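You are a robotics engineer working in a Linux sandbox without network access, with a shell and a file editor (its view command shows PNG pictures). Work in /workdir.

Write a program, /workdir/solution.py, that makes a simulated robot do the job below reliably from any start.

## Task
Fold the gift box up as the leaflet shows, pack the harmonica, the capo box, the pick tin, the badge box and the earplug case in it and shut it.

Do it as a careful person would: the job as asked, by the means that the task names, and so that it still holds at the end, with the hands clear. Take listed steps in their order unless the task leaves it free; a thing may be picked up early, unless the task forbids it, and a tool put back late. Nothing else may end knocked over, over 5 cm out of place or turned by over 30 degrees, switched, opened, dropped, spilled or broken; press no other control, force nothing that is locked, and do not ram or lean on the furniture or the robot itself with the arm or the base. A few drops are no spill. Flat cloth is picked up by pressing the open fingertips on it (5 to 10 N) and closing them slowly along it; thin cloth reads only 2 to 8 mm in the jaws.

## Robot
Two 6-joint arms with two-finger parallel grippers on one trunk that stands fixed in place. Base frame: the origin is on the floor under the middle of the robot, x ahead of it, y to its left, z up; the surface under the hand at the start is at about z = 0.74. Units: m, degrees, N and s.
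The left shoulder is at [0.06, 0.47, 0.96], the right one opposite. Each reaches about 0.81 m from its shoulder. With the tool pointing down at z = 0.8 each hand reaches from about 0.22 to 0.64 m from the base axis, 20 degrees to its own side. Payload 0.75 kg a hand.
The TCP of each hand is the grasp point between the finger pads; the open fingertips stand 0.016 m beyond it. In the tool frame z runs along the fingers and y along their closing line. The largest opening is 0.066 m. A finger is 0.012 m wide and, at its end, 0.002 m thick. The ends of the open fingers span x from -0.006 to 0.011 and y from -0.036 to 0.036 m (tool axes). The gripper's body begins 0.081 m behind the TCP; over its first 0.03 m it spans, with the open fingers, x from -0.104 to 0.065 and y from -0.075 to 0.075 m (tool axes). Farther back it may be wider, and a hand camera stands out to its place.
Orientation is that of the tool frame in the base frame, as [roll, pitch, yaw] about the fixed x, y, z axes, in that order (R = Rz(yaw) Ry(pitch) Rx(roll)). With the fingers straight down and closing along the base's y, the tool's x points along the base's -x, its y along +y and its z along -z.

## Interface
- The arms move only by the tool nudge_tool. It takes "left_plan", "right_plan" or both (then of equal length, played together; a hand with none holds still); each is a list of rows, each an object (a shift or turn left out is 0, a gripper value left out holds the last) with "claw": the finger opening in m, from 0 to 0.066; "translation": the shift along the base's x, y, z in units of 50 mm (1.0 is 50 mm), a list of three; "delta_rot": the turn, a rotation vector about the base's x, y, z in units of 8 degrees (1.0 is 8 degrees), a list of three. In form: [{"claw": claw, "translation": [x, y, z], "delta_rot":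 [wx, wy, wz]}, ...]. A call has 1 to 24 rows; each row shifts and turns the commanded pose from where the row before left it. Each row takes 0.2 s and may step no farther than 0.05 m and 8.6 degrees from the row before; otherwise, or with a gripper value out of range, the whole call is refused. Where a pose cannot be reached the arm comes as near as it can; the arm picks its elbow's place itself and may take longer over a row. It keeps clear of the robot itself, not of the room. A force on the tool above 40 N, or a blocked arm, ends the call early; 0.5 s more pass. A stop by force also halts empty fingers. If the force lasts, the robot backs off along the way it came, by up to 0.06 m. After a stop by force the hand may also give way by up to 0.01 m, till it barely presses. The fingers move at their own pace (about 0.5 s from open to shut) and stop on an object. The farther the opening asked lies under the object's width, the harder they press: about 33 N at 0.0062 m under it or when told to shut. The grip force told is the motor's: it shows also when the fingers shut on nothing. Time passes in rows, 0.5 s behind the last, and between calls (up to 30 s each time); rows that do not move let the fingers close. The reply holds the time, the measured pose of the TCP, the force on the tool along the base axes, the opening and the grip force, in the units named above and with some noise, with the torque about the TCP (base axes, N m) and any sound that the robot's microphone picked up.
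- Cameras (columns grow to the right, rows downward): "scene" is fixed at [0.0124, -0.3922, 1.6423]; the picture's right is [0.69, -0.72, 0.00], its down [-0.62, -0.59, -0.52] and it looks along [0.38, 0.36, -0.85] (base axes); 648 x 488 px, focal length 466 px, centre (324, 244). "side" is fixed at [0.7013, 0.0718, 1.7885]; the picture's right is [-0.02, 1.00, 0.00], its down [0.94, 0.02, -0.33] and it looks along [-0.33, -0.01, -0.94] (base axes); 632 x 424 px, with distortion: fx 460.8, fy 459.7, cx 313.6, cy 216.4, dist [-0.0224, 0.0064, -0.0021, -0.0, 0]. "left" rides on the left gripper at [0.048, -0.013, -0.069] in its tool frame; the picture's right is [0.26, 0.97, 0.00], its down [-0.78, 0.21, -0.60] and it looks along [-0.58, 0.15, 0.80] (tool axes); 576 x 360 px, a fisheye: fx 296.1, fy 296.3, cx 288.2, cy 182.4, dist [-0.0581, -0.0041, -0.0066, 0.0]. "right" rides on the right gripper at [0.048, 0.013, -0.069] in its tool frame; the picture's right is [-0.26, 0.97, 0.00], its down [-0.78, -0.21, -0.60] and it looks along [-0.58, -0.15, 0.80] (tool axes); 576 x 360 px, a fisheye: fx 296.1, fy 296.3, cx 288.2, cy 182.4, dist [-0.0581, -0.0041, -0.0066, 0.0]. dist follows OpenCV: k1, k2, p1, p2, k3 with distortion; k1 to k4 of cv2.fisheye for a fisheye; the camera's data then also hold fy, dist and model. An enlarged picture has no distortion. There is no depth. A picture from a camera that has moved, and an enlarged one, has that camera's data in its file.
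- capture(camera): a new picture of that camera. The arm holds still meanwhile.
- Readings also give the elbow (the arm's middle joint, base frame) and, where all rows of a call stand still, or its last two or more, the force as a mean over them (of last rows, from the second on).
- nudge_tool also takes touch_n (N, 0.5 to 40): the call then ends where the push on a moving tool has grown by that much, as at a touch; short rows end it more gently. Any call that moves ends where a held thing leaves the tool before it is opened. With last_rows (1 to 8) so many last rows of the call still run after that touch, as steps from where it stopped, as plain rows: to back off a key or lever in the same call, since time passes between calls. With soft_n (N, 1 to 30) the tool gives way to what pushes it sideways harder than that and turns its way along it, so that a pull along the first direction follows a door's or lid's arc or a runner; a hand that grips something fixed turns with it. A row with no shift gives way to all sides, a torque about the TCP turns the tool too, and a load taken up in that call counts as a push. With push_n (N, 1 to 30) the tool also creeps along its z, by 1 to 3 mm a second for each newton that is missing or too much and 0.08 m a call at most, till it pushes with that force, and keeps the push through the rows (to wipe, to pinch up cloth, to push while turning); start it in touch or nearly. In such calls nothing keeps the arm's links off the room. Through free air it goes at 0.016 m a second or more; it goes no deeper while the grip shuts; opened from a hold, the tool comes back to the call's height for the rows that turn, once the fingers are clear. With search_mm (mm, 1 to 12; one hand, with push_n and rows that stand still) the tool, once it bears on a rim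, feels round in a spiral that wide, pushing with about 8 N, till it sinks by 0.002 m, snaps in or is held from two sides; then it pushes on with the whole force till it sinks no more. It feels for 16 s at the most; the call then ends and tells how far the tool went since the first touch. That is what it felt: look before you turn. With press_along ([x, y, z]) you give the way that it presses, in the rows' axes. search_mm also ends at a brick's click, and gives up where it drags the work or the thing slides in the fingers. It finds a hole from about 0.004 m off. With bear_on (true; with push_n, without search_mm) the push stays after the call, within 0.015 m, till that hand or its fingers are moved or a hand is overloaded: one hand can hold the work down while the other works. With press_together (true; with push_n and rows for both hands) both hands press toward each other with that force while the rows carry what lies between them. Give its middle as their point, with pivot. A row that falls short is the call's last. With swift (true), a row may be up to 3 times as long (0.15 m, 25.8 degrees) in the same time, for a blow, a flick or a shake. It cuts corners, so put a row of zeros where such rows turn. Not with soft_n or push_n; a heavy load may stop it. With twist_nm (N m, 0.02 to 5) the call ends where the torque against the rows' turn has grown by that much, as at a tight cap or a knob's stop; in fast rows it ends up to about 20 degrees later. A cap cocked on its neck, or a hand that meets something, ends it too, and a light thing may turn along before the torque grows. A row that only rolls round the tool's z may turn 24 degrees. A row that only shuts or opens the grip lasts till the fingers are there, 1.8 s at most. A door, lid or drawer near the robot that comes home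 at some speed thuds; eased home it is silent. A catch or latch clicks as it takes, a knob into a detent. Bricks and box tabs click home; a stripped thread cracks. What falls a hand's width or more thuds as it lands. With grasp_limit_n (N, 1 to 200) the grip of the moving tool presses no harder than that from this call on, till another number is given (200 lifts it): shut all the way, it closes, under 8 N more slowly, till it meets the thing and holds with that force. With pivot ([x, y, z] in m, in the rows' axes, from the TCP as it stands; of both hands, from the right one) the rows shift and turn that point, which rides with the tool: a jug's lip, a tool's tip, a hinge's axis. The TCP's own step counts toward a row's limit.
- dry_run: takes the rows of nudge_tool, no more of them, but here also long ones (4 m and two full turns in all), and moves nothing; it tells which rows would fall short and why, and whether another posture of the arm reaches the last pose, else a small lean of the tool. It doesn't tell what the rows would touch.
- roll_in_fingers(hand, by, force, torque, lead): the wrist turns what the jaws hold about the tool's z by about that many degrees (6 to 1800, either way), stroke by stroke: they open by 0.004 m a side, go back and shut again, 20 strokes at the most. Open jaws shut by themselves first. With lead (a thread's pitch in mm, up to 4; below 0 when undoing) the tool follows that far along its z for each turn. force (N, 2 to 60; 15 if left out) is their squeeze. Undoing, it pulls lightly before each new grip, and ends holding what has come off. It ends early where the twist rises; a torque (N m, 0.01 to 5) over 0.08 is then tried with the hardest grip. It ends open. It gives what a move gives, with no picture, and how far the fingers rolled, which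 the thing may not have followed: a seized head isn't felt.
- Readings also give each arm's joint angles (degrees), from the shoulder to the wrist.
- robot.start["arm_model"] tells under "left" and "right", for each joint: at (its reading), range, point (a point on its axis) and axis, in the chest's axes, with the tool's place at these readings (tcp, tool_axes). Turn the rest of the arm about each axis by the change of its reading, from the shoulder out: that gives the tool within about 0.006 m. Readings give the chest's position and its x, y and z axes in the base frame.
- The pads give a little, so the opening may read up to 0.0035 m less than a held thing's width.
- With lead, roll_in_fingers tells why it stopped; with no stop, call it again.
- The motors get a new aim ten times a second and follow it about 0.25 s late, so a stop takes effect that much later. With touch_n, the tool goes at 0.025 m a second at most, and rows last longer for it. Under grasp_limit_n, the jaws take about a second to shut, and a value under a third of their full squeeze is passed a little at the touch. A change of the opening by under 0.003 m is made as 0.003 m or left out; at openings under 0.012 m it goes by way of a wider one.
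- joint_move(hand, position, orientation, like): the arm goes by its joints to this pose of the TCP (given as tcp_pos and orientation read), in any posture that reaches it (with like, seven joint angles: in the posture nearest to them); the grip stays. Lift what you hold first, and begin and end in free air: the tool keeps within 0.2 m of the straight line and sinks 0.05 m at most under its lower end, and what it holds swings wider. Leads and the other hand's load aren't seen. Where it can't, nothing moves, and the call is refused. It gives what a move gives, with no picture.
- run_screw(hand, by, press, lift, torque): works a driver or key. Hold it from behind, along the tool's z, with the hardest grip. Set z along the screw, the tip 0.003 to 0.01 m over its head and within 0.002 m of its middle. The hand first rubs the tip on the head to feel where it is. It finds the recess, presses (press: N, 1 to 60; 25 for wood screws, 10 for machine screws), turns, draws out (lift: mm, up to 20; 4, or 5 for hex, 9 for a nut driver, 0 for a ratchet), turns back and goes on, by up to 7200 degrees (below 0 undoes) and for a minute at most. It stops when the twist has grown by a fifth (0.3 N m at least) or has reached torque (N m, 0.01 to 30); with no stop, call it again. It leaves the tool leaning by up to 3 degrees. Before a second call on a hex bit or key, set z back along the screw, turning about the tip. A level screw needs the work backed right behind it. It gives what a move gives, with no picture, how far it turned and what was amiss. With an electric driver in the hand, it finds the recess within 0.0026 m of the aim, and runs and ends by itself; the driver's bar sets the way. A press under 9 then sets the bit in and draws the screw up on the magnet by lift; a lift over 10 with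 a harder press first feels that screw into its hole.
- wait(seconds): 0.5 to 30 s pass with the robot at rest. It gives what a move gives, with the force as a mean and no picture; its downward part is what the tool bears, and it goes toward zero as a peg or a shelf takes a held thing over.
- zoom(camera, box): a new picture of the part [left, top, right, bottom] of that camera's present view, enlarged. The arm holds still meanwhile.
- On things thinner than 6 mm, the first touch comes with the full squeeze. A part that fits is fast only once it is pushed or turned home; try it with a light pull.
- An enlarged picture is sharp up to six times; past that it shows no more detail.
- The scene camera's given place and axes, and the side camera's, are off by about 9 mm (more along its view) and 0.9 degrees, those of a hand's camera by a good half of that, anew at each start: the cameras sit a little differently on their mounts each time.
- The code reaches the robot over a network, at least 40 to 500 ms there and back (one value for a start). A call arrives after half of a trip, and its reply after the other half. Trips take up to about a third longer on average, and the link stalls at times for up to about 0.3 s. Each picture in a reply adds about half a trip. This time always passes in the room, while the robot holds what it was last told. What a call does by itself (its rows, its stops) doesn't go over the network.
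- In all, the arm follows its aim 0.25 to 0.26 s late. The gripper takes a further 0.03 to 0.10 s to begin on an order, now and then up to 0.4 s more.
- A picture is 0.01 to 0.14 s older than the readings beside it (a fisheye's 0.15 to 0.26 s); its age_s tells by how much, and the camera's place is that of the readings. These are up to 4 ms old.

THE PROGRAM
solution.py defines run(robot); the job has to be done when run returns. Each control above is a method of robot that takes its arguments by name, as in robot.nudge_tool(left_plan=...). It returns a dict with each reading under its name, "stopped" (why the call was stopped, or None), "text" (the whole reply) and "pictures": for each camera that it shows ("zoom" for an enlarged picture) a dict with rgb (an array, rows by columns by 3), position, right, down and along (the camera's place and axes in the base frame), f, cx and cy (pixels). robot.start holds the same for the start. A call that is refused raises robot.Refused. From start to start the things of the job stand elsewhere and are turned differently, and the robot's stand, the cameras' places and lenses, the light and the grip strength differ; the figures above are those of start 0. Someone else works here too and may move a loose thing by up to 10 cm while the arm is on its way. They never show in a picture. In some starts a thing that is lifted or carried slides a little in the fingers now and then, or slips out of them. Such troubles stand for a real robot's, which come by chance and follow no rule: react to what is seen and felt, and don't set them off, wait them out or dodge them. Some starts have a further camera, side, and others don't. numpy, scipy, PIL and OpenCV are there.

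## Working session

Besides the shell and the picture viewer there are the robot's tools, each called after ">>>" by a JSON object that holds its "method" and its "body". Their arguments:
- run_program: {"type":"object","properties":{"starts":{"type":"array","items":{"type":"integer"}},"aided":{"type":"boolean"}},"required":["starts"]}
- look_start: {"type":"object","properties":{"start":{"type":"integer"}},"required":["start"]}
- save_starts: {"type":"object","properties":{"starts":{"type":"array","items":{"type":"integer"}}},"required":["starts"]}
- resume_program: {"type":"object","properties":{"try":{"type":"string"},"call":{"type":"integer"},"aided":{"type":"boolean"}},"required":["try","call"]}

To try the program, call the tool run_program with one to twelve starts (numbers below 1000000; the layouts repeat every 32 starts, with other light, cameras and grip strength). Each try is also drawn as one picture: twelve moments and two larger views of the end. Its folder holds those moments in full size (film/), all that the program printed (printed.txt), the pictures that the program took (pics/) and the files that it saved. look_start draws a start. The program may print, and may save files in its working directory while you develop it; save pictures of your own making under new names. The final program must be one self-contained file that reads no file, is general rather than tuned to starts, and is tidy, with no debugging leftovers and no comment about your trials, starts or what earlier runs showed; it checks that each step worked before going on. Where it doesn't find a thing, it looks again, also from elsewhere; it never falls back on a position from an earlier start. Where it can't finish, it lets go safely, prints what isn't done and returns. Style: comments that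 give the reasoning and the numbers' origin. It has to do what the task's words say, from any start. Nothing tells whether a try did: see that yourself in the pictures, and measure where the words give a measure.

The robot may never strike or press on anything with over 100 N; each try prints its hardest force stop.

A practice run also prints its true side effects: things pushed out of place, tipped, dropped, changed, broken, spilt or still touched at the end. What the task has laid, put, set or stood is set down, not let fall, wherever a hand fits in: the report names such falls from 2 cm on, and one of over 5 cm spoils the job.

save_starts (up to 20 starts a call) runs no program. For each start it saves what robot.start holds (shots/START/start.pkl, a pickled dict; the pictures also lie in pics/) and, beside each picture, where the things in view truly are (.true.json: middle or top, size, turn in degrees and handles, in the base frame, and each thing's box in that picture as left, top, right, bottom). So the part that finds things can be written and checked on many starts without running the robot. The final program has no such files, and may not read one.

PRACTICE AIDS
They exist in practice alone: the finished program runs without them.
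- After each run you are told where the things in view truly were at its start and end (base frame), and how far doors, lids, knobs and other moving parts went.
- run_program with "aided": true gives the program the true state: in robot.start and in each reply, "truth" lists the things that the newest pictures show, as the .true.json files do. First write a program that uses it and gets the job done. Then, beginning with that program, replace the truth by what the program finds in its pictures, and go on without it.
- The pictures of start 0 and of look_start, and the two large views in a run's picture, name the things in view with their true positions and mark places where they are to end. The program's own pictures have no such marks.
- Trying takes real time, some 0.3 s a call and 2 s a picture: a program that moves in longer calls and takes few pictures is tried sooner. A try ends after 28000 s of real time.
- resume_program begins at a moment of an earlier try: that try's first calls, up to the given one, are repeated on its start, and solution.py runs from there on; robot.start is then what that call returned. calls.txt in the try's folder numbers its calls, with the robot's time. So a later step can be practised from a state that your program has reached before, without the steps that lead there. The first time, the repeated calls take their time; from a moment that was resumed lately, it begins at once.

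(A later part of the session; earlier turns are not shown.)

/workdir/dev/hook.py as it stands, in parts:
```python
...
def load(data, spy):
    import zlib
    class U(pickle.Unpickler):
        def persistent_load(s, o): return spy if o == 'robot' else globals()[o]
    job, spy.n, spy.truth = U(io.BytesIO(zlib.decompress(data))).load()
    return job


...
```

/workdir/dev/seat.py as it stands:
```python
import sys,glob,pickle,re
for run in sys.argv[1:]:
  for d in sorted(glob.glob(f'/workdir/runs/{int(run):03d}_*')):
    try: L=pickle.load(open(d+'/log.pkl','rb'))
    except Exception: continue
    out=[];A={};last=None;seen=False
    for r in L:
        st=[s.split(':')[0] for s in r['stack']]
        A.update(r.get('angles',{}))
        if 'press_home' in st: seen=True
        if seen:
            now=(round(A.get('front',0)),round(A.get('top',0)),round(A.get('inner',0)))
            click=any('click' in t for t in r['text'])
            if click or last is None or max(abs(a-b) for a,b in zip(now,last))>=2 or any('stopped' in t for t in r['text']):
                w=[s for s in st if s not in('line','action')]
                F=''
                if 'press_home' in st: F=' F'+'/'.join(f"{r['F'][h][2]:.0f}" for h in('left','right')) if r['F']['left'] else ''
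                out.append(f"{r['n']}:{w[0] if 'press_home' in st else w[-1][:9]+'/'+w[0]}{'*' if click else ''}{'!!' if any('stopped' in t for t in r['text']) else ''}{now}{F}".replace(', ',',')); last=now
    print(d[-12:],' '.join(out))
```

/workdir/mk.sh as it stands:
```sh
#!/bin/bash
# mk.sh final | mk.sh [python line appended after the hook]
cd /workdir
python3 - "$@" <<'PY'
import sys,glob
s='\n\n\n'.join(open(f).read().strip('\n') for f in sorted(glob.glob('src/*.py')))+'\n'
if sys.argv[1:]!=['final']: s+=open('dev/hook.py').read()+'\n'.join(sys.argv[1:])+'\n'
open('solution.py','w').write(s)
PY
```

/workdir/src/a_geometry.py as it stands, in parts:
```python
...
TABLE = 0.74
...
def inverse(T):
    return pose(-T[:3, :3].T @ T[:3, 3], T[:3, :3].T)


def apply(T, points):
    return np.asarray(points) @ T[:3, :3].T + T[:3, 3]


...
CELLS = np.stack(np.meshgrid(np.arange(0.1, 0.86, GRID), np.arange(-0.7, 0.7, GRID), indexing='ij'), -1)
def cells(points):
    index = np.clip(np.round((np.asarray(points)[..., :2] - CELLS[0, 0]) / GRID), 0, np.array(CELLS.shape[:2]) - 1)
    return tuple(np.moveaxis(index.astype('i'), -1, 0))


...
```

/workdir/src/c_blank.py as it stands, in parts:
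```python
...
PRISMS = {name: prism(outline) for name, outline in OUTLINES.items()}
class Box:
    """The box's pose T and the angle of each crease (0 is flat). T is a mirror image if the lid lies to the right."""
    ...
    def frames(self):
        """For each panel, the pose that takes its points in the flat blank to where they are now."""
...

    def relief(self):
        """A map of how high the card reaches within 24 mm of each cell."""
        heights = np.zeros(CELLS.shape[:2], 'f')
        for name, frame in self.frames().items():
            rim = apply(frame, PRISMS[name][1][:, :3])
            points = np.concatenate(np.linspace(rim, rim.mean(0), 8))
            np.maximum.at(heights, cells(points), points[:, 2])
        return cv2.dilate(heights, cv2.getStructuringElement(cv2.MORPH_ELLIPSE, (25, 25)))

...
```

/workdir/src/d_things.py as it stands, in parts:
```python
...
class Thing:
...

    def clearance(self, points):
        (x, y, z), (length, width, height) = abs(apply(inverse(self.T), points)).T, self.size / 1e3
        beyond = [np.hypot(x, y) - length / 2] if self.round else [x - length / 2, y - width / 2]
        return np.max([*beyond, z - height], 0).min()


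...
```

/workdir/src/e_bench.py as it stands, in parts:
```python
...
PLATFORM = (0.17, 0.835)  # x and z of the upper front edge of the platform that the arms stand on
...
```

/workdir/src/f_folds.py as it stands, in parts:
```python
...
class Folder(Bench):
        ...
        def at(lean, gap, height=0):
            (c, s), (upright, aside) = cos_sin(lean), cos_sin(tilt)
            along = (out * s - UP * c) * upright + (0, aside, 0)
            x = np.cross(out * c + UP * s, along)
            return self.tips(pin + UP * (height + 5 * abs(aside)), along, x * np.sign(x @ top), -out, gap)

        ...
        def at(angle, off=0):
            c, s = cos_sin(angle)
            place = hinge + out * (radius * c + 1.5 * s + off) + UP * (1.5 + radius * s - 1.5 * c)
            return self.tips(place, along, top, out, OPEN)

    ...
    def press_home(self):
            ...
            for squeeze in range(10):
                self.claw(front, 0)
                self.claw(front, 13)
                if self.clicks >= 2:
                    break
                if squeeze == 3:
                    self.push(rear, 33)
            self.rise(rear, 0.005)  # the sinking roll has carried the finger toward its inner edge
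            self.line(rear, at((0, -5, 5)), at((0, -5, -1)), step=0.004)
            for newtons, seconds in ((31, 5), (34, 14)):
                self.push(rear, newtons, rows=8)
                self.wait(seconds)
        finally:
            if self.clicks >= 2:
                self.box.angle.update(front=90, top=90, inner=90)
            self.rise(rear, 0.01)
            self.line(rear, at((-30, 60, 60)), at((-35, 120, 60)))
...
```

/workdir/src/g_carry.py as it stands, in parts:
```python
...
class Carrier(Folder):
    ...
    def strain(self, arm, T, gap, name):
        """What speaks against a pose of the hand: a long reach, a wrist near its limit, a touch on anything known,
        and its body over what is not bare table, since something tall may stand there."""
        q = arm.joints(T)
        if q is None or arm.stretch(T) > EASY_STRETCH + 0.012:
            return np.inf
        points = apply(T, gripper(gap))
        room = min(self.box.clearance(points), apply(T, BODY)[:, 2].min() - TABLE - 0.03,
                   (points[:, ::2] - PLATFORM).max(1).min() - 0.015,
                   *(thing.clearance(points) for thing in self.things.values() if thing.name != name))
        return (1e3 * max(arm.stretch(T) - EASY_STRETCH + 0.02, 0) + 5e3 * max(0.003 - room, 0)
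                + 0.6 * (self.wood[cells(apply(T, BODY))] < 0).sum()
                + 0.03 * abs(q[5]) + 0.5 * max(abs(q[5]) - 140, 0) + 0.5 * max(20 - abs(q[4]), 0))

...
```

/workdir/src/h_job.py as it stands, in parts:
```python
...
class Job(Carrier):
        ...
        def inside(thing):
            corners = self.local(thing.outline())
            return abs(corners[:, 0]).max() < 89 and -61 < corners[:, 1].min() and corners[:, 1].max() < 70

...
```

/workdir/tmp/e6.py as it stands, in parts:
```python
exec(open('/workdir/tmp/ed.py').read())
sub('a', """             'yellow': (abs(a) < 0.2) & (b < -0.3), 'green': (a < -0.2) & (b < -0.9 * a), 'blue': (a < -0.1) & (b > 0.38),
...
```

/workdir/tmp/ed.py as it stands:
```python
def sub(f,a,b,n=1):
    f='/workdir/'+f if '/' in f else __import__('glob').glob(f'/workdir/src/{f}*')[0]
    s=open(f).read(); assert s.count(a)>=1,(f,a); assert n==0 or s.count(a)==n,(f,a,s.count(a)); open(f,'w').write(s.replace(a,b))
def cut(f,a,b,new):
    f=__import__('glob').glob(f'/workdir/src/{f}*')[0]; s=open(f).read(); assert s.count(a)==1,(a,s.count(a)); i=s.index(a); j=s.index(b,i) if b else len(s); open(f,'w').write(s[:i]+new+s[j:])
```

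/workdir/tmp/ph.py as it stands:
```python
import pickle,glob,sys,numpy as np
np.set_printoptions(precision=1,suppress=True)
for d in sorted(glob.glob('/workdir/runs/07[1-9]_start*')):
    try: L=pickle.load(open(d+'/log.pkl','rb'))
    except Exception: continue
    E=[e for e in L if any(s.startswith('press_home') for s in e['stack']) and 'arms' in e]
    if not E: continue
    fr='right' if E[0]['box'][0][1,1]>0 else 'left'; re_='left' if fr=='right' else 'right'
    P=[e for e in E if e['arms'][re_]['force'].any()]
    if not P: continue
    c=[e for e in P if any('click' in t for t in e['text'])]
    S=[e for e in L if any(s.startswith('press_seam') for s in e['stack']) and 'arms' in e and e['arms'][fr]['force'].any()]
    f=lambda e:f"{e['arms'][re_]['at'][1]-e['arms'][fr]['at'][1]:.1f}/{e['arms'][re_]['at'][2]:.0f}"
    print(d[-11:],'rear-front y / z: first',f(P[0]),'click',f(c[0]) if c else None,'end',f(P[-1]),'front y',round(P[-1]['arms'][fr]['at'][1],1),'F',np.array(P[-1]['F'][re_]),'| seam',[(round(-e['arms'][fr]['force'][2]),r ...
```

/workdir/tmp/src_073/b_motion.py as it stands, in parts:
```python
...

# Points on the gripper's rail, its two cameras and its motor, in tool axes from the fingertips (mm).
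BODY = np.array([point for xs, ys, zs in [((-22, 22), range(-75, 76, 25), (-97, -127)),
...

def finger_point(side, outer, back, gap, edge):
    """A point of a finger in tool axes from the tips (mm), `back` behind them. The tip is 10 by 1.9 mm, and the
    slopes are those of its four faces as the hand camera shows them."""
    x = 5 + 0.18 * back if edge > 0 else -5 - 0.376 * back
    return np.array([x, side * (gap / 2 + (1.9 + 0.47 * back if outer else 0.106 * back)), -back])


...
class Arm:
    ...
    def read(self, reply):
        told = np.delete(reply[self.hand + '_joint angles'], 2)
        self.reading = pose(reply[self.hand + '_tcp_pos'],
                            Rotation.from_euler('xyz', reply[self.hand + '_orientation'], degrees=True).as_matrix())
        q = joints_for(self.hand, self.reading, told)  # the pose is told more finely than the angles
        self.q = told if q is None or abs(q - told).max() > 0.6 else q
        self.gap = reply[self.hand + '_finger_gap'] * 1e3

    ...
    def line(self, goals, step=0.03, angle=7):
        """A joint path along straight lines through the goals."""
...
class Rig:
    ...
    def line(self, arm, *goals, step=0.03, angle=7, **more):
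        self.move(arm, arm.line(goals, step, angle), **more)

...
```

```bash
cd /workdir && cat > tmp/puts.py <<'E'
import sys,glob,pickle,numpy as np
exec(open('/workdir/src/a_geometry.py').read()+open('/workdir/src/b_motion.py').read()+open('/workdir/src/c_blank.py').read())
np.set_printoptions(precision=2,suppress=True)
BL=np.array([((-22,22),(-75,75),(-127,-97)),((-104,-45),(-22,22),(-151,-104)),((40,65),(-30,30),(-116,-78)),((-35,35),(-35,35),(-186,-150))])/1e3
def pen(box,T):
    out=[]
    for name,fr in box.frames().items():
        rim=apply(fr,PRISMS[name][1][:,:3]); P=np.concatenate(np.linspace(rim,rim.mean(0),8)); Q=apply(inverse(T),P)
        d=np.maximum(BL[None,:,:,0]-Q[:,None],Q[:,None]-BL[None,:,:,1]).max(2).min(0)
        out.append((round(d.min()*1e3),name,int(d.argmin())))
    return min(out)
for run in sys.argv[1:]:
  for d in sorted(glob.glob(f'/workdir/runs/{int(run):03d}_*')):
    try: L=pickle.load(open(d+'/log.pkl','rb'))
    except Exception: continue
    A={}; hist=[]
    for r in L:
        A={**A,**r.get('angles',{})}; hist.append(A)
    k=0
    for i,r in enumerate(L):
        st=[s.split(':')[0] for s in r['stack'] if s.split(':')[0] not in ('line','action')]
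        if st[:2]==['claw','carry'] and 'pack' in st and r['hands']:
            a=r['arms'][r['hands'][0]]
            if abs(a['at'][:2]).max()<90 and a['at'][2]<25:
                j=max(x for x in range(i) if L[x]['name']=='capture')
                box=Box(*r['box']); tb=Box(r['box'][0],{**r['box'][1],**{n:hist[j][n] for n in ('back','lid','far wing','near wing','flap') if n in hist[j]}})
                z=box.T[:3,:3].T@a['T'][:3,2]; x=box.T[:3,:3].T@a['T'][:3,0]
                tilt=max([t['tilt'] for e in L[j:i+1] for t in e['truth'] or [] if t['name']=='gift box']+[0])
                mn=min(h['back'] for h in hist[j:i+1])
                print(d[-7:],k,r['hands'][0][0],a['at'].round(),'z',z[:2],'x',x[:2],'model',pen(box,a['T']),'true',pen(tb,a['T']),'back',round(box.angle['back']),round(hist[j]['back']),'->',round(mn),'lid',round(box.angle['lid']),round(hist[j].get('lid',0)),'TILT %d'%tilt if tilt else ''); k+=1
E
python3 tmp/puts.py 75 | cut -c1-200; python3 tmp/puts.py 74 | grep -E "true \((-|[0-9],)" | cut -c1-200
```

```text
tart107 0 r [-29.  49.  13.] z [0.   0.25] x [-1. -0.] model (22, 'near side', 2) true (22, 'near side', 2) back 41 42 -> 42 lid 4 0 
tart107 1 r [-35.   8.  12.] z [-0.    0.11] x [-1.  0.] model (29, 'near side', 2) true (29, 'near side', 2) back 41 42 -> 42 lid 4 0 
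tart107 2 r [ 49. -26.  15.] z [ 0.5  -0.19] x [0.87 0.1 ] model (2, 'near side', 1) true (2, 'near side', 1) back 41 42 -> 42 lid 4 0 
tart107 3 l [-31. -33.  14.] z [ 0.34 -0.13] x [0.94 0.07] model (22, 'near side', 0) true (22, 'near side', 0) back 41 42 -> 41 lid 4 0 
tart107 4 l [56. 36.  9.] z [-0.14 -0.38] x [-0.21 -0.89] model (-20, 'far wing', 1) true (-21, 'far wing', 1) back 41 41 -> 16 lid 4 0 TILT 8
start67 0 r [-28.  48.  17.] z [0.   0.34] x [-1.  0.] model (20, 'near side', 2) true (20, 'near side', 2) back 44 42 -> 42 lid -2 0 
start67 1 r [-36.   7.  14.] z [-0.   0.1] x [-1. -0.] model (31, 'near side', 2) true (31, 'near side', 2) back 44 42 -> 42 lid -2 0 
start67 2 r [ 50. -23.  15.] z [ 0.51 -0.17] x [-0.86 -0.11] model (18, 'inner', 2) true (18, 'inner', 2) back 44 42 -> 42 lid -2 0 
start67 3 l [-30. -38.  17.] z [ 0.   -0.26] x [1. 0.] model (33, 'near back ear', 0) true (33, 'near back ear', 0) back 44 42 -> 42 lid -2 0 
start67 4 l [58. 31. 15.] z [ 0.17 -0.2 ] x [-0.47  0.84] model (16, 'far wing', 0) true (19, 'far wing', 0) back 44 42 -> 41 lid -2 0 
start68 0 r [-31.  44.  12.] z [0.17 0.33] x [-0.99  0.06] model (9, 'near side', 2) true (9, 'near side', 2) back 42 42 -> 42 lid 2 0 
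start68 1 r [-34.   9.  12.] z [0.01 0.11] x [-1. -0.] model (28, 'near side', 2) true (28, 'near side', 2) back 42 42 -> 42 lid 2 0 
start68 2 r [ 48. -24.  13.] z [ 0.5  -0.18] x [-0.87 -0.11] model (18, 'inner', 2) true (18, 'inner', 2) back 42 42 -> 42 lid 2 0 
start68 3 l [-30. -36.  17.] z [ 0.18 -0.25] x [-0.98 -0.04] model (17, 'near side', 2) true (17, 'near side', 2) back 42 42 -> 42 lid 2 0 
start68 4 l [55. 30. 18.] z [ 0.   -0.41] x [-0.   -0.91] model (-8, 'lid', 1) true (-6, 'lid', 1) back 42 41 -> 36 lid 2 0 
start69 0 r [-23.  45.  13.] z [0.01 0.24] x [-1.    0.01] model (22, 'near side', 2) true (22, 'near side', 2) back 45 42 -> 42 lid -2 0 
start69 1 r [-37.   7.  12.] z [0.34 0.1 ] x [ 0.94 -0.03] model (27, 'front', 0) true (27, 'front', 0) back 45 42 -> 42 lid -2 0 
start69 2 r [ 47. -26.  13.] z [ 0.34 -0.1 ] x [-0.94 -0.04] model (16, 'inner', 2) true (16, 'inner', 2) back 45 42 -> 42 lid -2 0 
start69 3 l [-30. -38.  18.] z [ 0.18 -0.26] x [0.98 0.04] model (26, 'near back ear', 0) true (26, 'near back ear', 0) back 45 42 -> 42 lid -2 0 
start69 4 l [58. 30. 18.] z [ 0.26 -0.44] x [-0.41  0.75] model (-2, 'far wing', 0) true (-1, 'far wing', 0) back 45 42 -> 28 lid -2 0 TILT 11
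start71 0 r [-28.  49.  18.] z [0.01 0.35] x [-1. -0.] model (20, 'near side', 2) true (20, 'near side', 2) back 40 42 -> 42 lid 4 0 
start71 1 r [-39.   8.  12.] z [0.   0.11] x [1.   0.01] model (41, 'inner', 2) true (41, 'inner', 2) back 40 42 -> 42 lid 4 0 
start71 2 r [ 49. -23.  16.] z [ 0.5  -0.17] x [0.87 0.11] model (1, 'near side', 1) true (1, 'near side', 1) back 40 42 -> 42 lid 4 0 
start71 3 l [-31. -39.  18.] z [ 0.   -0.26] x [1. 0.] model (32, 'near back ear', 0) true (32, 'near back ear', 0) back 40 42 -> 42 lid 4 0 
start71 4 l [58. 31. 14.] z [ 0.18 -0.2 ] x [-0.47  0.85] model (18, 'far wing', 0) true (20, 'far wing', 0) back 40 42 -> 42 lid 4 0 
start72 0 r [-29.  49.  14.] z [0.5  0.21] x [-0.86  0.12] model (3, 'near side', 2) true (3, 'near side', 2) back 41 42 -> 41 lid 2 0 
start72 1 r [-38.   6.  12.] z [-0.01  0.1 ] x [-1. -0.] model (30, 'near side', 2) true (30, 'near side', 2) back 41 41 -> 41 lid 2 0 
start72 2 r [ 51. -20.  19.] z [ 0.51 -0.16] x [0.86 0.11] model (3, 'near side', 1) true (3, 'near side', 1) back 41 41 -> 41 lid 2 0 TILT 1
start72 3 l [-29. -38.  19.] z [ 0.17 -0.26] x [-0.99 -0.04] model (17, 'near side', 2) true (17, 'near side', 2) back 41 41 -> 40 lid 2 0 
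start72 4 l [57. 33. 12.] z [0.5  0.09] x [-0.87  0.05] model (14, 'near back ear', 2) true (14, 'near back ear', 2) back 41 40 -> 40 lid 2 0 
start73 0 r [-27.  48.  15.] z [0.18 0.34] x [-0.98  0.06] model (10, 'near side', 2) true (10, 'near side', 2) back 41 42 -> 42 lid 5 0 
start73 1 r [-34.   7.  14.] z [0.  0.1] x [-1. -0.] model (31, 'near side', 2) true (31, 'near side', 2) back 41 42 -> 42 lid 5 0 
start73 2 r [ 50. -22.  15.] z [ 0.51 -0.17] x [-0.86 -0.1 ] model (19, 'inner', 2) true (19, 'inner', 2) back 41 42 -> 42 lid 5 0 
start73 3 l [-29. -38.  19.] z [ 0.01 -0.26] x [1. 0.] model (33, 'near back ear', 0) true (33, 'near back ear', 0) back 41 42 -> 42 lid 5 0 
start73 4 l [58. 31. 16.] z [ 0.25 -0.14] x [-0.67  0.69] model (15, 'far wing', 0) true (16, 'far wing', 0) back 41 42 -> 40 lid 5 0 
start74 0 r [-28.  49.  16.] z [0.35 0.32] x [-0.94  0.11] model (4, 'near side', 2) true (4, 'near side', 2) back 44 42 -> 42 lid -1 0 
start74 1 r [-36.   7.  10.] z [0.  0.1] x [-1.  0.] model (28, 'near side', 2) true (28, 'near side', 2) back 44 42 -> 42 lid -1 0 
start74 2 r [ 49. -24.  15.] z [ 0.5  -0.18] x [0.87 0.11] model (1, 'near side', 1) true (1, 'near side', 1) back 44 42 -> 42 lid -1 0 
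start74 3 l [-29. -39.  18.] z [ 0.18 -0.27] x [-0.98 -0.05] model (16, 'near side', 2) true (16, 'near side', 2) back 44 42 -> 42 lid -1 0 
start74 4 l [56. 32. 13.] z [ 0.17 -0.2 ] x [-0.46  0.85] model (16, 'far wing', 0) true (19, 'far wing', 0) back 44 42 -> 41 lid -1 0 
start76 0 r [-29.  49.  15.] z [0.17 0.34] x [-0.99  0.06] model (10, 'near side', 2) true (10, 'near side', 2) back 42 42 -> 42 lid 0 0 
start76 1 r [-36.   8.  14.] z [-0.    0.11] x [-1. -0.] model (31, 'near side', 2) true (31, 'near side', 2) back 42 42 -> 42 lid 0 0 
start76 2 r [ 48. -25.  13.] z [ 0.5  -0.18] x [-0.87 -0.11] model (17, 'inner', 2) true (17, 'inner', 2) back 42 42 -> 42 lid 0 0 
start76 3 l [-30. -39.  14.] z [ 0.35 -0.15] x [-0.94 -0.06] model (10, 'near side', 2) true (10, 'near side', 2) back 42 42 -> 41 lid 0 0 
start76 4 l [54. 30. 15.] z [-0.13 -0.48] x [0.24 0.83] model (-12, 'far wing', 2) true (-12, 'far wing', 2) back 42 41 -> 41 lid 0 0 TILT 5
start80 0 r [-29.  46.  16.] z [-0.01  0.34] x [-1. -0.] model (19, 'near side', 2) true (19, 'near side', 2) back 45 42 -> 42 lid -1 0 
start80 1 r [-33.  10.  13.] z [0.   0.12] x [-1.    0.01] model (29, 'near side', 2) true (29, 'near side', 2) back 45 42 -> 42 lid -1 0 
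start80 2 r [ 47. -28.  14.] z [ 0.49 -0.19] x [0.87 0.1 ] model (0, 'near side', 1) true (0, 'near side', 1) back 45 42 -> 42 lid -1 0 
start80 3 l [-29. -38.  17.] z [-0.   -0.26] x [-1.  0.] model (25, 'near side', 2) true (25, 'near side', 2) back 45 42 -> 42 lid -1 0 
start80 4 l [58. 32. 13.] z [ 0.   -0.34] x [ 0.   -0.94] model (-6, 'lid', 1) true (-2, 'lid', 1) back 45 42 -> 38 lid -1 0 
start84 0 r [-29.  45.  14.] z [0.35 0.22] x [-0.94  0.08] model (7, 'near side', 2) true (7, 'near side', 2) back 38 42 -> 42 lid 4 0 
start84 1 r [-37.   9.  11.] z [0.34 0.11] x [-0.94  0.04] model (12, 'near side', 2) true (12, 'near side', 2) back 38 42 -> 42 lid 4 0 
start84 2 r [ 49. -20.  13.] z [ 0.5  -0.16] x [0.87 0.11] model (0, 'near side', 1) true (0, 'near side', 1) back 38 42 -> 42 lid 4 0 
start84 3 l [-28. -34.  21.] z [ 0.35 -0.24] x [-0.94 -0.09] model (12, 'near side', 2) true (12, 'near side', 2) back 38 42 -> 41 lid 4 0 
start84 4 l [56. 32. 13.] z [0.24 0.33] x [-0.67 -0.62] model (9, 'top', 2) true (9, 'top', 2) back 38 41 -> 41 lid 4 0 
start94 0 r [-29.  48.  15.] z [0.34 0.22] x [-0.94  0.08] model (7, 'near side', 2) true (7, 'near side', 2) back 41 42 -> 42 lid 2 0 
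start94 1 r [-36.   9.  11.] z [0.17 0.  ] x [-0.98 -0.  ] model (24, 'near side', 2) true (24, 'near side', 2) back 41 42 -> 42 lid 2 0 
start94 2 r [ 48. -24.  12.] z [ 0.5  -0.18] x [-0.87 -0.1 ] model (18, 'inner', 2) true (18, 'inner', 2) back 41 42 -> 42 lid 2 0 
start94 3 l [-31. -37.  13.] z [-0.   -0.16] x [-1.  0.] model (27, 'near side', 2) true (27, 'near side', 2) back 41 42 -> 41 lid 2 0 
start94 4 l [56. 31. 14.] z [0.24 0.43] x [-0.67 -0.58] model (3, 'inner', 2) true (3, 'inner', 2) back 41 41 -> 41 lid 2 0 
start57 1 r [-35.  44.  18.] z [0.34 0.32] x [-0.94  0.11] model (8, 'near side', 2) true (8, 'near side', 2) back 42 42 -> 42 lid -1 0 
start57 3 l [-29.  -3.  17.] z [0.51 0.07] x [-0.86  0.05] model (8, 'near side', 2) true (8, 'near side', 2) back 42 42 -> 42 lid -1 0 
start60 1 r [-36.  41.  15.] z [0.34 0.32] x [-0.94  0.12] model (7, 'near side', 2) true (7, 'near side', 2) back 41 42 -> 42 lid 2 0 
start60 4 l [ 56. -26.  13.] z [ 0.25 -0.52] x [-0.43  0.7 ] model (2, 'far back ear', 2) true (2, 'far back ear', 2) back 41 41 -> 41 lid 2 0 
start61 3 l [-31.   4.  12.] z [0.5 0.1] x [-0.87  0.06] model (4, 'near side', 2) true (4, 'near side', 2) back 44 42 -> 42 lid -2 0 
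start63 0 r [-30. -42.  13.] z [ 0.5  -0.31] x [0.87 0.19] model (0, 'near side', 0) true (0, 'near side', 0) back 42 42 -> 41 lid 3 0 
start63 4 l [ 55. -26.  12.] z [ 0.25 -0.52] x [-0.43  0.7 ] model (1, 'far back ear', 2) true (1, 'far back ear', 2) back 42 41 -> 41 lid 3 0 
start66 3 l [-29.  -1.  14.] z [0.5  0.09] x [-0.87  0.05] model (5, 'near side', 2) true (5, 'near side', 2) back 49 42 -> 42 lid -6 0 
start75 2 r [49. 32. 14.] z [0.5 0.1] x [ 0.87 -0.05] model (1, 'near side', 1) true (1, 'near side', 1) back 42 42 -> 42 lid -1 0 
start75 4 l [ 56. -23.  10.] z [ 0.26 -0.51] x [-0.43  0.7 ] model (0, 'far back ear', 2) true (0, 'far back ear', 2) back 42 41 -> 41 lid -1 0 
start81 4 l [ 54. -30.  12.] z [ 0.25 -0.44] x [-0.42  0.75] model (5, 'far back ear', 2) true (5, 'far back ear', 2) back 42 42 -> 42 lid 2 0 
```

```bash
cd /workdir && cp -r src tmp/src_075 && python3 - <<'E'
exec(open('/workdir/tmp/ed.py').read())
cut('b', "# Points on the gripper's rail", "def finger_point", '''# Points on the gripper's rail, its two cameras and its motor, in tool axes from the fingertips (mm), and their spans.
PARTS = [((-22, 22), range(-75, 76, 25), (-97, -127)), ((-104, -75, -45), (-22, 22), (-104, -151)),
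         ((40, 65), (-30, 0, 30), (-78, -116)), ((-35, 35), (-35, 35), (-150, -186))]
BODY = np.array([point for part in PARTS for point in product(*part)]) / 1e3
SPANS = np.array([[(min(values), max(values)) for values in part] for part in PARTS]) / 1e3


def body_clearance(T, points):
    """About how far the nearest of the points is from the gripper's body; below 0 it is inside."""
    points = apply(inverse(T), points)[:, None]
    return np.maximum(SPANS[..., 0] - points, points - SPANS[..., 1]).max(2).min()


''')
cut('c', "    def relief(self):", "    def clearance(self, points):\n        \"\"\"About how far the nearest of the points is from the card", '''    def points(self):
        """Points all over the card."""
        rims = [apply(frame, PRISMS[name][1][:, :3]) for name, frame in self.frames().items()]
        return np.concatenate([ring for rim in rims for ring in np.linspace(rim, rim.mean(0), 8)])

    def relief(self):
        """A map of how high the card reaches within 24 mm of each cell."""
        heights, points = np.zeros(CELLS.shape[:2], 'f'), self.points()
        np.maximum.at(heights, cells(points), points[:, 2])
        return cv2.dilate(heights, cv2.getStructuringElement(cv2.MORPH_ELLIPSE, (25, 25)))

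''')
sub('g', '''        room = min(self.box.clearance(points), apply(T, BODY)[:, 2].min() - TABLE - 0.03,
                   (points[:, ::2] - PLATFORM).max(1).min() - 0.015,
''', '''        room = min(self.box.clearance(points), body_clearance(T, self.box.points()) - 0.005,
                   apply(T, BODY)[:, 2].min() - TABLE - 0.03, (points[:, ::2] - PLATFORM).max(1).min() - 0.015,
''')
sub('f', "self.line(rear, at((0, -5, 5)), at((0, -5, -1)), step=0.004)", "self.line(rear, at((0, 0, 5)), at((0, 0, -1)), step=0.004)")
E
diff -r tmp/src_075 src; python3 tmp/ph.py | cut -c1-170; python3 dev/seat.py 75 | cut -c1-200
```

```text
diff -r tmp/src_075/b_motion.py src/b_motion.py
13,17c13,23
< # Points on the gripper's rail, its two cameras and its motor, in tool axes from the fingertips (mm).
< BODY = np.array([point for xs, ys, zs in [((-22, 22), range(-75, 76, 25), (-97, -127)),
<                                           ((-104, -75, -45), (-22, 22), (-104, -151)),
<                                           ((40, 65), (-30, 0, 30), (-78, -116)),
<                                           ((-35, 35), (-35, 35), (-150, -186))] for point in product(xs, ys, zs)]) / 1e3
---
> # Points on the gripper's rail, its two cameras and its motor, in tool axes from the fingertips (mm), and their spans.
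> PARTS = [((-22, 22), range(-75, 76, 25), (-97, -127)), ((-104, -75, -45), (-22, 22), (-104, -151)),
>          ((40, 65), (-30, 0, 30), (-78, -116)), ((-35, 35), (-35, 35), (-150, -186))]
> BODY = np.array([point for part in PARTS for point in product(*part)]) / 1e3
> SPANS = np.array([[(min(values), max(values)) for values in part] for part in PARTS]) / 1e3
> 
> 
> def body_clearance(T, points):
>     """About how far the nearest of the points is from the gripper's body; below 0 it is inside."""
>     points = apply(inverse(T), points)[:, None]
>     return np.maximum(SPANS[..., 0] - points, points - SPANS[..., 1]).max(2).min()
diff -r tmp/src_075/c_blank.py src/c_blank.py
91a92,96
>     def points(self):
>         """Points all over the card."""
>         rims = [apply(frame, PRISMS[name][1][:, :3]) for name, frame in self.frames().items()]
>         return np.concatenate([ring for rim in rims for ring in np.linspace(rim, rim.mean(0), 8)])
> 
94,98c99,100
<         heights = np.zeros(CELLS.shape[:2], 'f')
<         for name, frame in self.frames().items():
<             rim = apply(frame, PRISMS[name][1][:, :3])
<             points = np.concatenate(np.linspace(rim, rim.mean(0), 8))
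<             np.maximum.at(heights, cells(points), points[:, 2])
---
>         heights, points = np.zeros(CELLS.shape[:2], 'f'), self.points()
>         np.maximum.at(heights, cells(points), points[:, 2])
diff -r tmp/src_075/f_folds.py src/f_folds.py
272c272
<             self.line(rear, at((0, -5, 5)), at((0, -5, -1)), step=0.004)
---
>             self.line(rear, at((0, 0, 5)), at((0, 0, -1)), step=0.004)
diff -r tmp/src_075/g_carry.py src/g_carry.py
72,73c72,73
<         room = min(self.box.clearance(points), apply(T, BODY)[:, 2].min() - TABLE - 0.03,
<                    (points[:, ::2] - PLATFORM).max(1).min() - 0.015,
---
>         room = min(self.box.clearance(points), body_clearance(T, self.box.points()) - 0.005,
>                    apply(T, BODY)[:, 2].min() - TABLE - 0.03, (points[:, ::2] - PLATFORM).max(1).min() - 0.015,
/071_start3 rear-front y / z: first 129.5/4 click 3.4/59 end 6.0/57 front y -72.6 F [ 2.4 -8.4 24.7] | seam [(12, 16)]
071_start30 rear-front y / z: first 128.5/4 click 5.6/57 end 5.5/56 front y -70.5 F [ 2.6  2.8 24.4] | seam [(12, 14)]
071_start36 rear-front y / z: first 125.9/4 click 5.5/56 end 8.4/56 front y -71.8 F [-0.6  6.2 25.5] | seam [(12, 17)]
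071_start38 rear-front y / z: first 132.9/4 click 3.8/57 end 5.4/57 front y -68.9 F [ 4.4 -7.7 24.6] | seam [(12, 14)]
071_start39 rear-front y / z: first 126.8/4 click 6.2/58 end 7.0/56 front y -72.8 F [ 2.3 -4.4 26.2] | seam [(12, 15)]
071_start40 rear-front y / z: first 1.8/61 click 4.1/59 end 6.1/57 front y -68.0 F [  4.7 -12.7  24.8] | seam [(12, 14)]
071_start41 rear-front y / z: first 127.9/4 click 6.5/57 end 9.4/55 front y -72.1 F [  2.6 -14.3  27.4] | seam [(12, 16)]
071_start42 rear-front y / z: first 127.1/3 click 5.7/56 end 6.0/55 front y -71.7 F [ 3.1 -4.2 24.3] | seam [(12, 15)]
071_start44 rear-front y / z: first 127.0/3 click 3.4/59 end 4.8/58 front y -70.9 F [ 0.2 -0.5 23.4] | seam [(12, 14)]
071_start45 rear-front y / z: first 128.2/4 click 6.0/55 end 8.1/54 front y -72.2 F [ 1.6 -5.4 22.7] | seam [(12, 15)]
073_start37 rear-front y / z: first 129.8/4 click 4.7/59 end 5.6/58 front y -69.5 F [-0.3  0.8 24.9] | seam [(12, 19)]
073_start46 rear-front y / z: first 130.6/4 click 5.7/56 end 8.3/55 front y -73.2 F [ 2.6 -5.1 25.4] | seam [(12, 4)]
073_start47 rear-front y / z: first 127.8/4 click 3.0/59 end 4.8/58 front y -70.1 F [-0.8  1.2 25.5] | seam [(12, 19)]
073_start49 rear-front y / z: first 128.9/5 click 4.6/59 end 5.6/58 front y -71.4 F [ 1.8 -5.2 26.8] | seam [(12, 15)]
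073_start50 rear-front y / z: first 126.4/4 click 5.8/58 end 7.8/57 front y -72.1 F [ 1.2  0.2 25.7] | seam [(12, 18)]
073_start51 rear-front y / z: first 125.1/4 click 4.5/58 end 6.5/56 front y -71.2 F [ 1.  -1.8 25.5] | seam [(12, 26), (20, 30), (26, 34)]
073_start53 rear-front y / z: first 129.5/4 click 3.0/59 end 4.0/57 front y -71.8 F [ 1.  -4.6 28. ] | seam [(12, 15)]
073_start54 rear-front y / z: first 129.0/3 click 3.0/58 end 4.8/57 front y -72.6 F [ 2.5 -1.9 26.3] | seam [(12, 17)]
073_start55 rear-front y / z: first 127.4/3 click 5.9/57 end 7.3/55 front y -71.5 F [ 2.2 -2.  24. ] | seam [(12, 15)]
073_start56 rear-front y / z: first 129.9/4 click 4.9/58 end 6.4/56 front y -71.3 F [ 0.   0.6 27.5] | seam [(12, 16)]
073_start58 rear-front y / z: first 128.5/4 click 5.8/58 end 7.9/56 front y -72.0 F [  6.1 -13.9  25.4] | seam [(12, 17)]
074_start57 rear-front y / z: first 128.1/4 click 7.9/55 end 10.3/53 front y -72.6 F [ 3.9 -6.5 24.3] | seam [(12, 12)]
074_start59 rear-front y / z: first 130.4/4 click 5.7/58 end 7.2/56 front y -72.1 F [ 2.6 -1.8 25.9] | seam [(12, 18)]
074_start60 rear-front y / z: first 125.1/4 click 5.7/56 end 7.2/55 front y -70.9 F [ 2.4 -6.6 26.4] | seam [(12, 14)]
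074_start61 rear-front y / z: first 128.9/4 click 6.5/56 end 7.5/55 front y -72.2 F [ 1.1 -1.5 24.8] | seam [(12, 17)]
074_start63 rear-front y / z: first 130.0/4 click 3.3/59 end 5.4/57 front y -71.4 F [ 2.5 -1.6 25.1] | seam [(12, 14)]
074_start64 rear-front y / z: first 128.1/5 click 7.7/56 end 17.8/34 front y -71.0 F [ 2.1 -1.2 19.2] | seam [(12, 18)]
074_start66 rear-front y / z: first 127.4/4 click 5.0/57 end 6.3/56 front y -71.3 F [ 1.4 -5.7 25.4] | seam [(12, 12)]
074_start70 rear-front y / z: first 131.0/4 click 3.0/59 end 5.0/57 front y -71.1 F [ 1.3 -6.  25.7] | seam [(12, 28), (20, 34), (26, 36)]
074_start75 rear-front y / z: first 129.8/3 click 6.6/58 end 10.6/55 front y -74.2 F [-0.9  0.5 26.1] | seam [(12, 15)]
074_start78 rear-front y / z: first 127.9/3 click 9.3/55 end 11.9/54 front y -73.5 F [ 3.7 -4.9 25.6] | seam [(12, 17)]
074_start81 rear-front y / z: first 127.2/5 click 1.7/60 end 4.3/58 front y -72.0 F [ 3.  -7.2 27.5] | seam [(12, 18)]
074_start83 rear-front y / z: first 127.1/4 click 3.5/58 end 6.6/56 front y -71.5 F [ 1.9 -3.7 27.3] | seam [(12, 27), (20, 32), (26, 36)]
75_start107 rear-front y / z: first 128.1/2 click 5.5/57 end -2.3/58 front y -72.2 F [ 0.1 -4.4 25.8] | seam [(12, 16)]
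075_start67 rear-front y / z: first 128.5/4 click 6.9/57 end -1.3/60 front y -71.7 F [ 3.7 -8.1 24.8] | seam [(12, 15)]
075_start68 rear-front y / z: first 127.0/4 click 4.2/58 end 0.0/58 front y -72.3 F [ 2.7 -7.7 28. ] | seam [(12, 18)]
075_start69 rear-front y / z: first 126.4/4 click 3.0/59 end -4.0/61 front y -68.4 F [ 1.3 -0.6 23.9] | seam [(12, 16)]
075_start71 rear-front y / z: first 126.4/4 click 4.3/58 end -2.9/59 front y -71.4 F [ 3.2 -8.7 26.1] | seam [(12, 18)]
075_start72 rear-front y / z: first 126.3/4 click 2.7/59 end -4.2/60 front y -72.3 F [ 3.6 -8.4 24.4] | seam [(12, 17)]
075_start73 rear-front y / z: first 127.7/4 click 4.6/57 end -0.0/57 front y -72.9 F [ 1.1 -0.2 25.8] | seam [(12, 18)]
075_start74 rear-front y / z: first 130.5/3 click 4.0/56 end -3.4/57 front y -71.6 F [  4.6 -12.3  24.3] | seam [(12, 16)]
075_start76 rear-front y / z: first 129.9/3 click 5.3/59 end -1.5/59 front y -71.5 F [ 3.3 -7.3 27.3] | seam [(12, 14)]
075_start80 rear-front y / z: first 127.0/4 click 3.0/58 end 0.2/58 front y -71.5 F [ 2.2 -4.4 24.7] | seam [(12, 14)]
075_start84 rear-front y / z: first 131.5/3 click 3.4/56 end -2.3/56 front y -70.6 F [ 3.8 10.6 24.6] | seam [(12, 17)]
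075_start94 rear-front y / z: first 128.4/4 click 3.5/59 end 0.0/58 front y -71.2 F [ 2.3  3.2 27.2] | seam [(12, 16)]
075_start107 412:press_home(90,59,120) F18/15 420:push(90,61,119) F22/12 422:claw(90,69,108) F22/5 423:claw(90,71,109) F24/7 424:claw*(90,80,100) F23/4 463:fold_back/claw(90,78,101)
/075_start67 446:press_home(90,59,120) F18/11 454:push(90,61,118) F21/8 455:claw(90,68,112) F21/8 456:claw(90,69,110) F21/6 457:claw(90,71,109) F21/6 458:claw(90,79,100) F20/-0 459:claw*(90,80,100) F1
/075_start68 405:press_home(90,60,120) F20/15 411:push(90,62,117) F22/12 412:claw(90,64,116) F22/11 413:claw(90,69,108) F22/5 414:claw(90,71,109) F23/8 415:claw*(90,79,100) F22/4 418:push(90,81,98) F2
/075_start69 416:press_home(90,60,120) F18/16 424:push!!(90,63,117) F1/2 427:roll_fron/claw(57,35,72) 428:roll_fron/rise(52,35,72) 442:roll_fron/follow(81,35,72) 443:roll_fron/follow(75,35,81) 444:rol
/075_start71 408:press_home(90,59,120) F16/18 416:push(90,63,116) F23/11 418:claw(90,68,107) F24/9 419:claw(90,71,109) F22/8 420:claw*(90,79,100) F24/5 426:wait(90,81,100) F26/2 429:fold_back/fold_bac
/075_start72 414:press_home(90,58,120) F15/13 415:rise(90,60,120) F-9/10 422:push(90,68,112) F21/7 423:claw(90,70,110) F21/8 426:claw*(90,79,100) F20/3 432:wait(90,81,99) F24/2 435:fold_back/fold_back
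/075_start73 435:press_home(90,60,120) F16/17 441:push(90,65,115) F18/12 443:claw(90,78,101) F19/5 444:claw*(90,80,100) F20/6 449:wait(91,87,93) F24/4 451:wait(90,92,88) F26/3 474:fold_back/back_ear(9
/075_start74 394:press_home(90,59,120) F17/13 402:push(90,61,118) F23/8 403:claw(90,68,112) F21/9 404:claw(90,69,108) F22/4 405:claw(90,71,109) F21/6 406:claw(90,69,110) F23/4 407:claw(90,71,110) F23/
/075_start76 450:press_home(90,59,120) F19/14 457:push(90,64,116) F21/9 458:claw(90,66,114) F22/11 459:claw(90,69,104) F24/-2 460:claw(90,71,109) F24/0 461:claw*(90,79,100) F24/-0 465:wait(90,90,91) F
/075_start80 406:press_home(90,56,121) F18/16 407:rise(90,59,120) F-9/12 413:push(90,65,115) F21/11 414:claw(90,77,103) F20/9 415:claw*(90,79,100) F22/0 419:wait(91,87,93) F22/-1 420:push(91,89,91) F2
/075_start84 433:press_home(90,59,120) F16/19 441:push(90,64,116) F10/22 442:claw(90,73,107) F10/20 443:claw(90,78,101) F0/20 444:claw*(90,80,100) F0/20 651:fold_wing/go(90,78,100) 713:raise_bac/lift_
/075_start94 417:press_home(90,59,120) F16/22 424:push(90,66,114) F10/22 426:claw(90,70,104) F-1/23 427:claw(90,71,109) F-0/22 428:claw*(91,79,100) F-0/23 431:push(90,81,98) F0/26 432:wait(90,88,92) F
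```

```bash
cd /workdir && python3 - <<'E'
exec(open('/workdir/tmp/ed.py').read())
sub('f', "self.line(rear, at((0, 0, 5)), at((0, 0, -1)), step=0.004)", "self.line(rear, at((0, 1, 5)), at((0, 1, -1)), step=0.004)")
E
./mk.sh && cat mockall.sh && time ./mockall.sh 2>&1 | cut -c1-230 | tail -70
```

```text
#!/bin/bash
cd /workdir; (FAST=1 python3 dev/mock2.py $(seq 0 15) > tmp/m1.txt 2>&1 &  FAST=1 python3 dev/mock2.py $(seq 16 31) > tmp/m2.txt 2>&1; wait)
python3 - <<'PY'
import re
s=open('/workdir/tmp/m1.txt').read()+open('/workdir/tmp/m2.txt').read()
s=re.sub(r"\d+ !! \['heard: click, click'\]\n","",s); s=re.sub(r"DONE \d+\n +calls (\d+).*",r"ok \1",s); s=re.sub(r"\w+>box:[12]?\d ","",s)
for l in s.split('\n'):
    if 'not done yet' not in l: print(l[:170])
PY
0 harm:10 pick:12 capo>box:inf capo:inf PULL capo>box:31 pick>box:30 ok 691
1 capo:10 pick:15 badg:6 pick>box:30 ok 700
2 capo:18 pick:6 harm>box:inf harm:inf PULL pick>box:30 ok 691
3 harm:16 capo:3 badg:inf PULL badg:13 pick>box:46 ok 706
4 capo:13 badg:8 ok 686
5 pick:9 badg:9 ok 686
6 pick:15 pick>box:30 ok 672
7 harm:5 capo:9 earp:4 ok 698
8 pick:9 badg:10 harm>box:46 pick>box:30 ok 686
9 harm:4 capo:8 badg:8 ok 699
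10 capo:15 pick:5 pick>box:30 ok 684
11 harm:3 pick>box:31 ok 672
12 harm:5 capo:5 badg:14 earp:10 pick>box:38 ok 712
13 harm:18 capo:6 pick:3 pick>box:30 badg>box:40 ok 698
14 capo:13 pick:2 pick>box:30 ok 684
15 harm:5 earp:5 ok 684
16 capo:6 pick:12 earp:7 harm>box:140 harm:164 PULL pick>box:30 ok 707
17 pick:11 badg:4 pick>box:30 ok 685
18 capo:6 pick:6 badg:10 earp:4 pick>box:30 ok 712
19 harm:6 pick:13 badg:10 pick>box:30 ok 700
20 badg:14 earp:5 ok 685
     find_all/calib/park {'left r': -594}
21 capo:5 pick:8 pick>box:30 ok 685
22 capo:6 earp:17 ok 685
23 harm:8 badg:8 pick>box:31 ok 687
24 pick:5 badg:3 ok 684
25 harm:2 pick:8 earp:3 pick>box:30 ok 700
26 badg:4 capo>box:inf capo:inf PULL capo>box:38 ok 677
27 capo:12 badg:3 ok 686
28 badg:11 ok 668
29 harm:6 capo:10 pick:5 ok 697
30 pick:7 badg:4 ok 687
31 pick:14 harm>box:46 pick>box:30 ok 671

real	5m14.104s
user	9m58.297s
sys	0m7.461s
```

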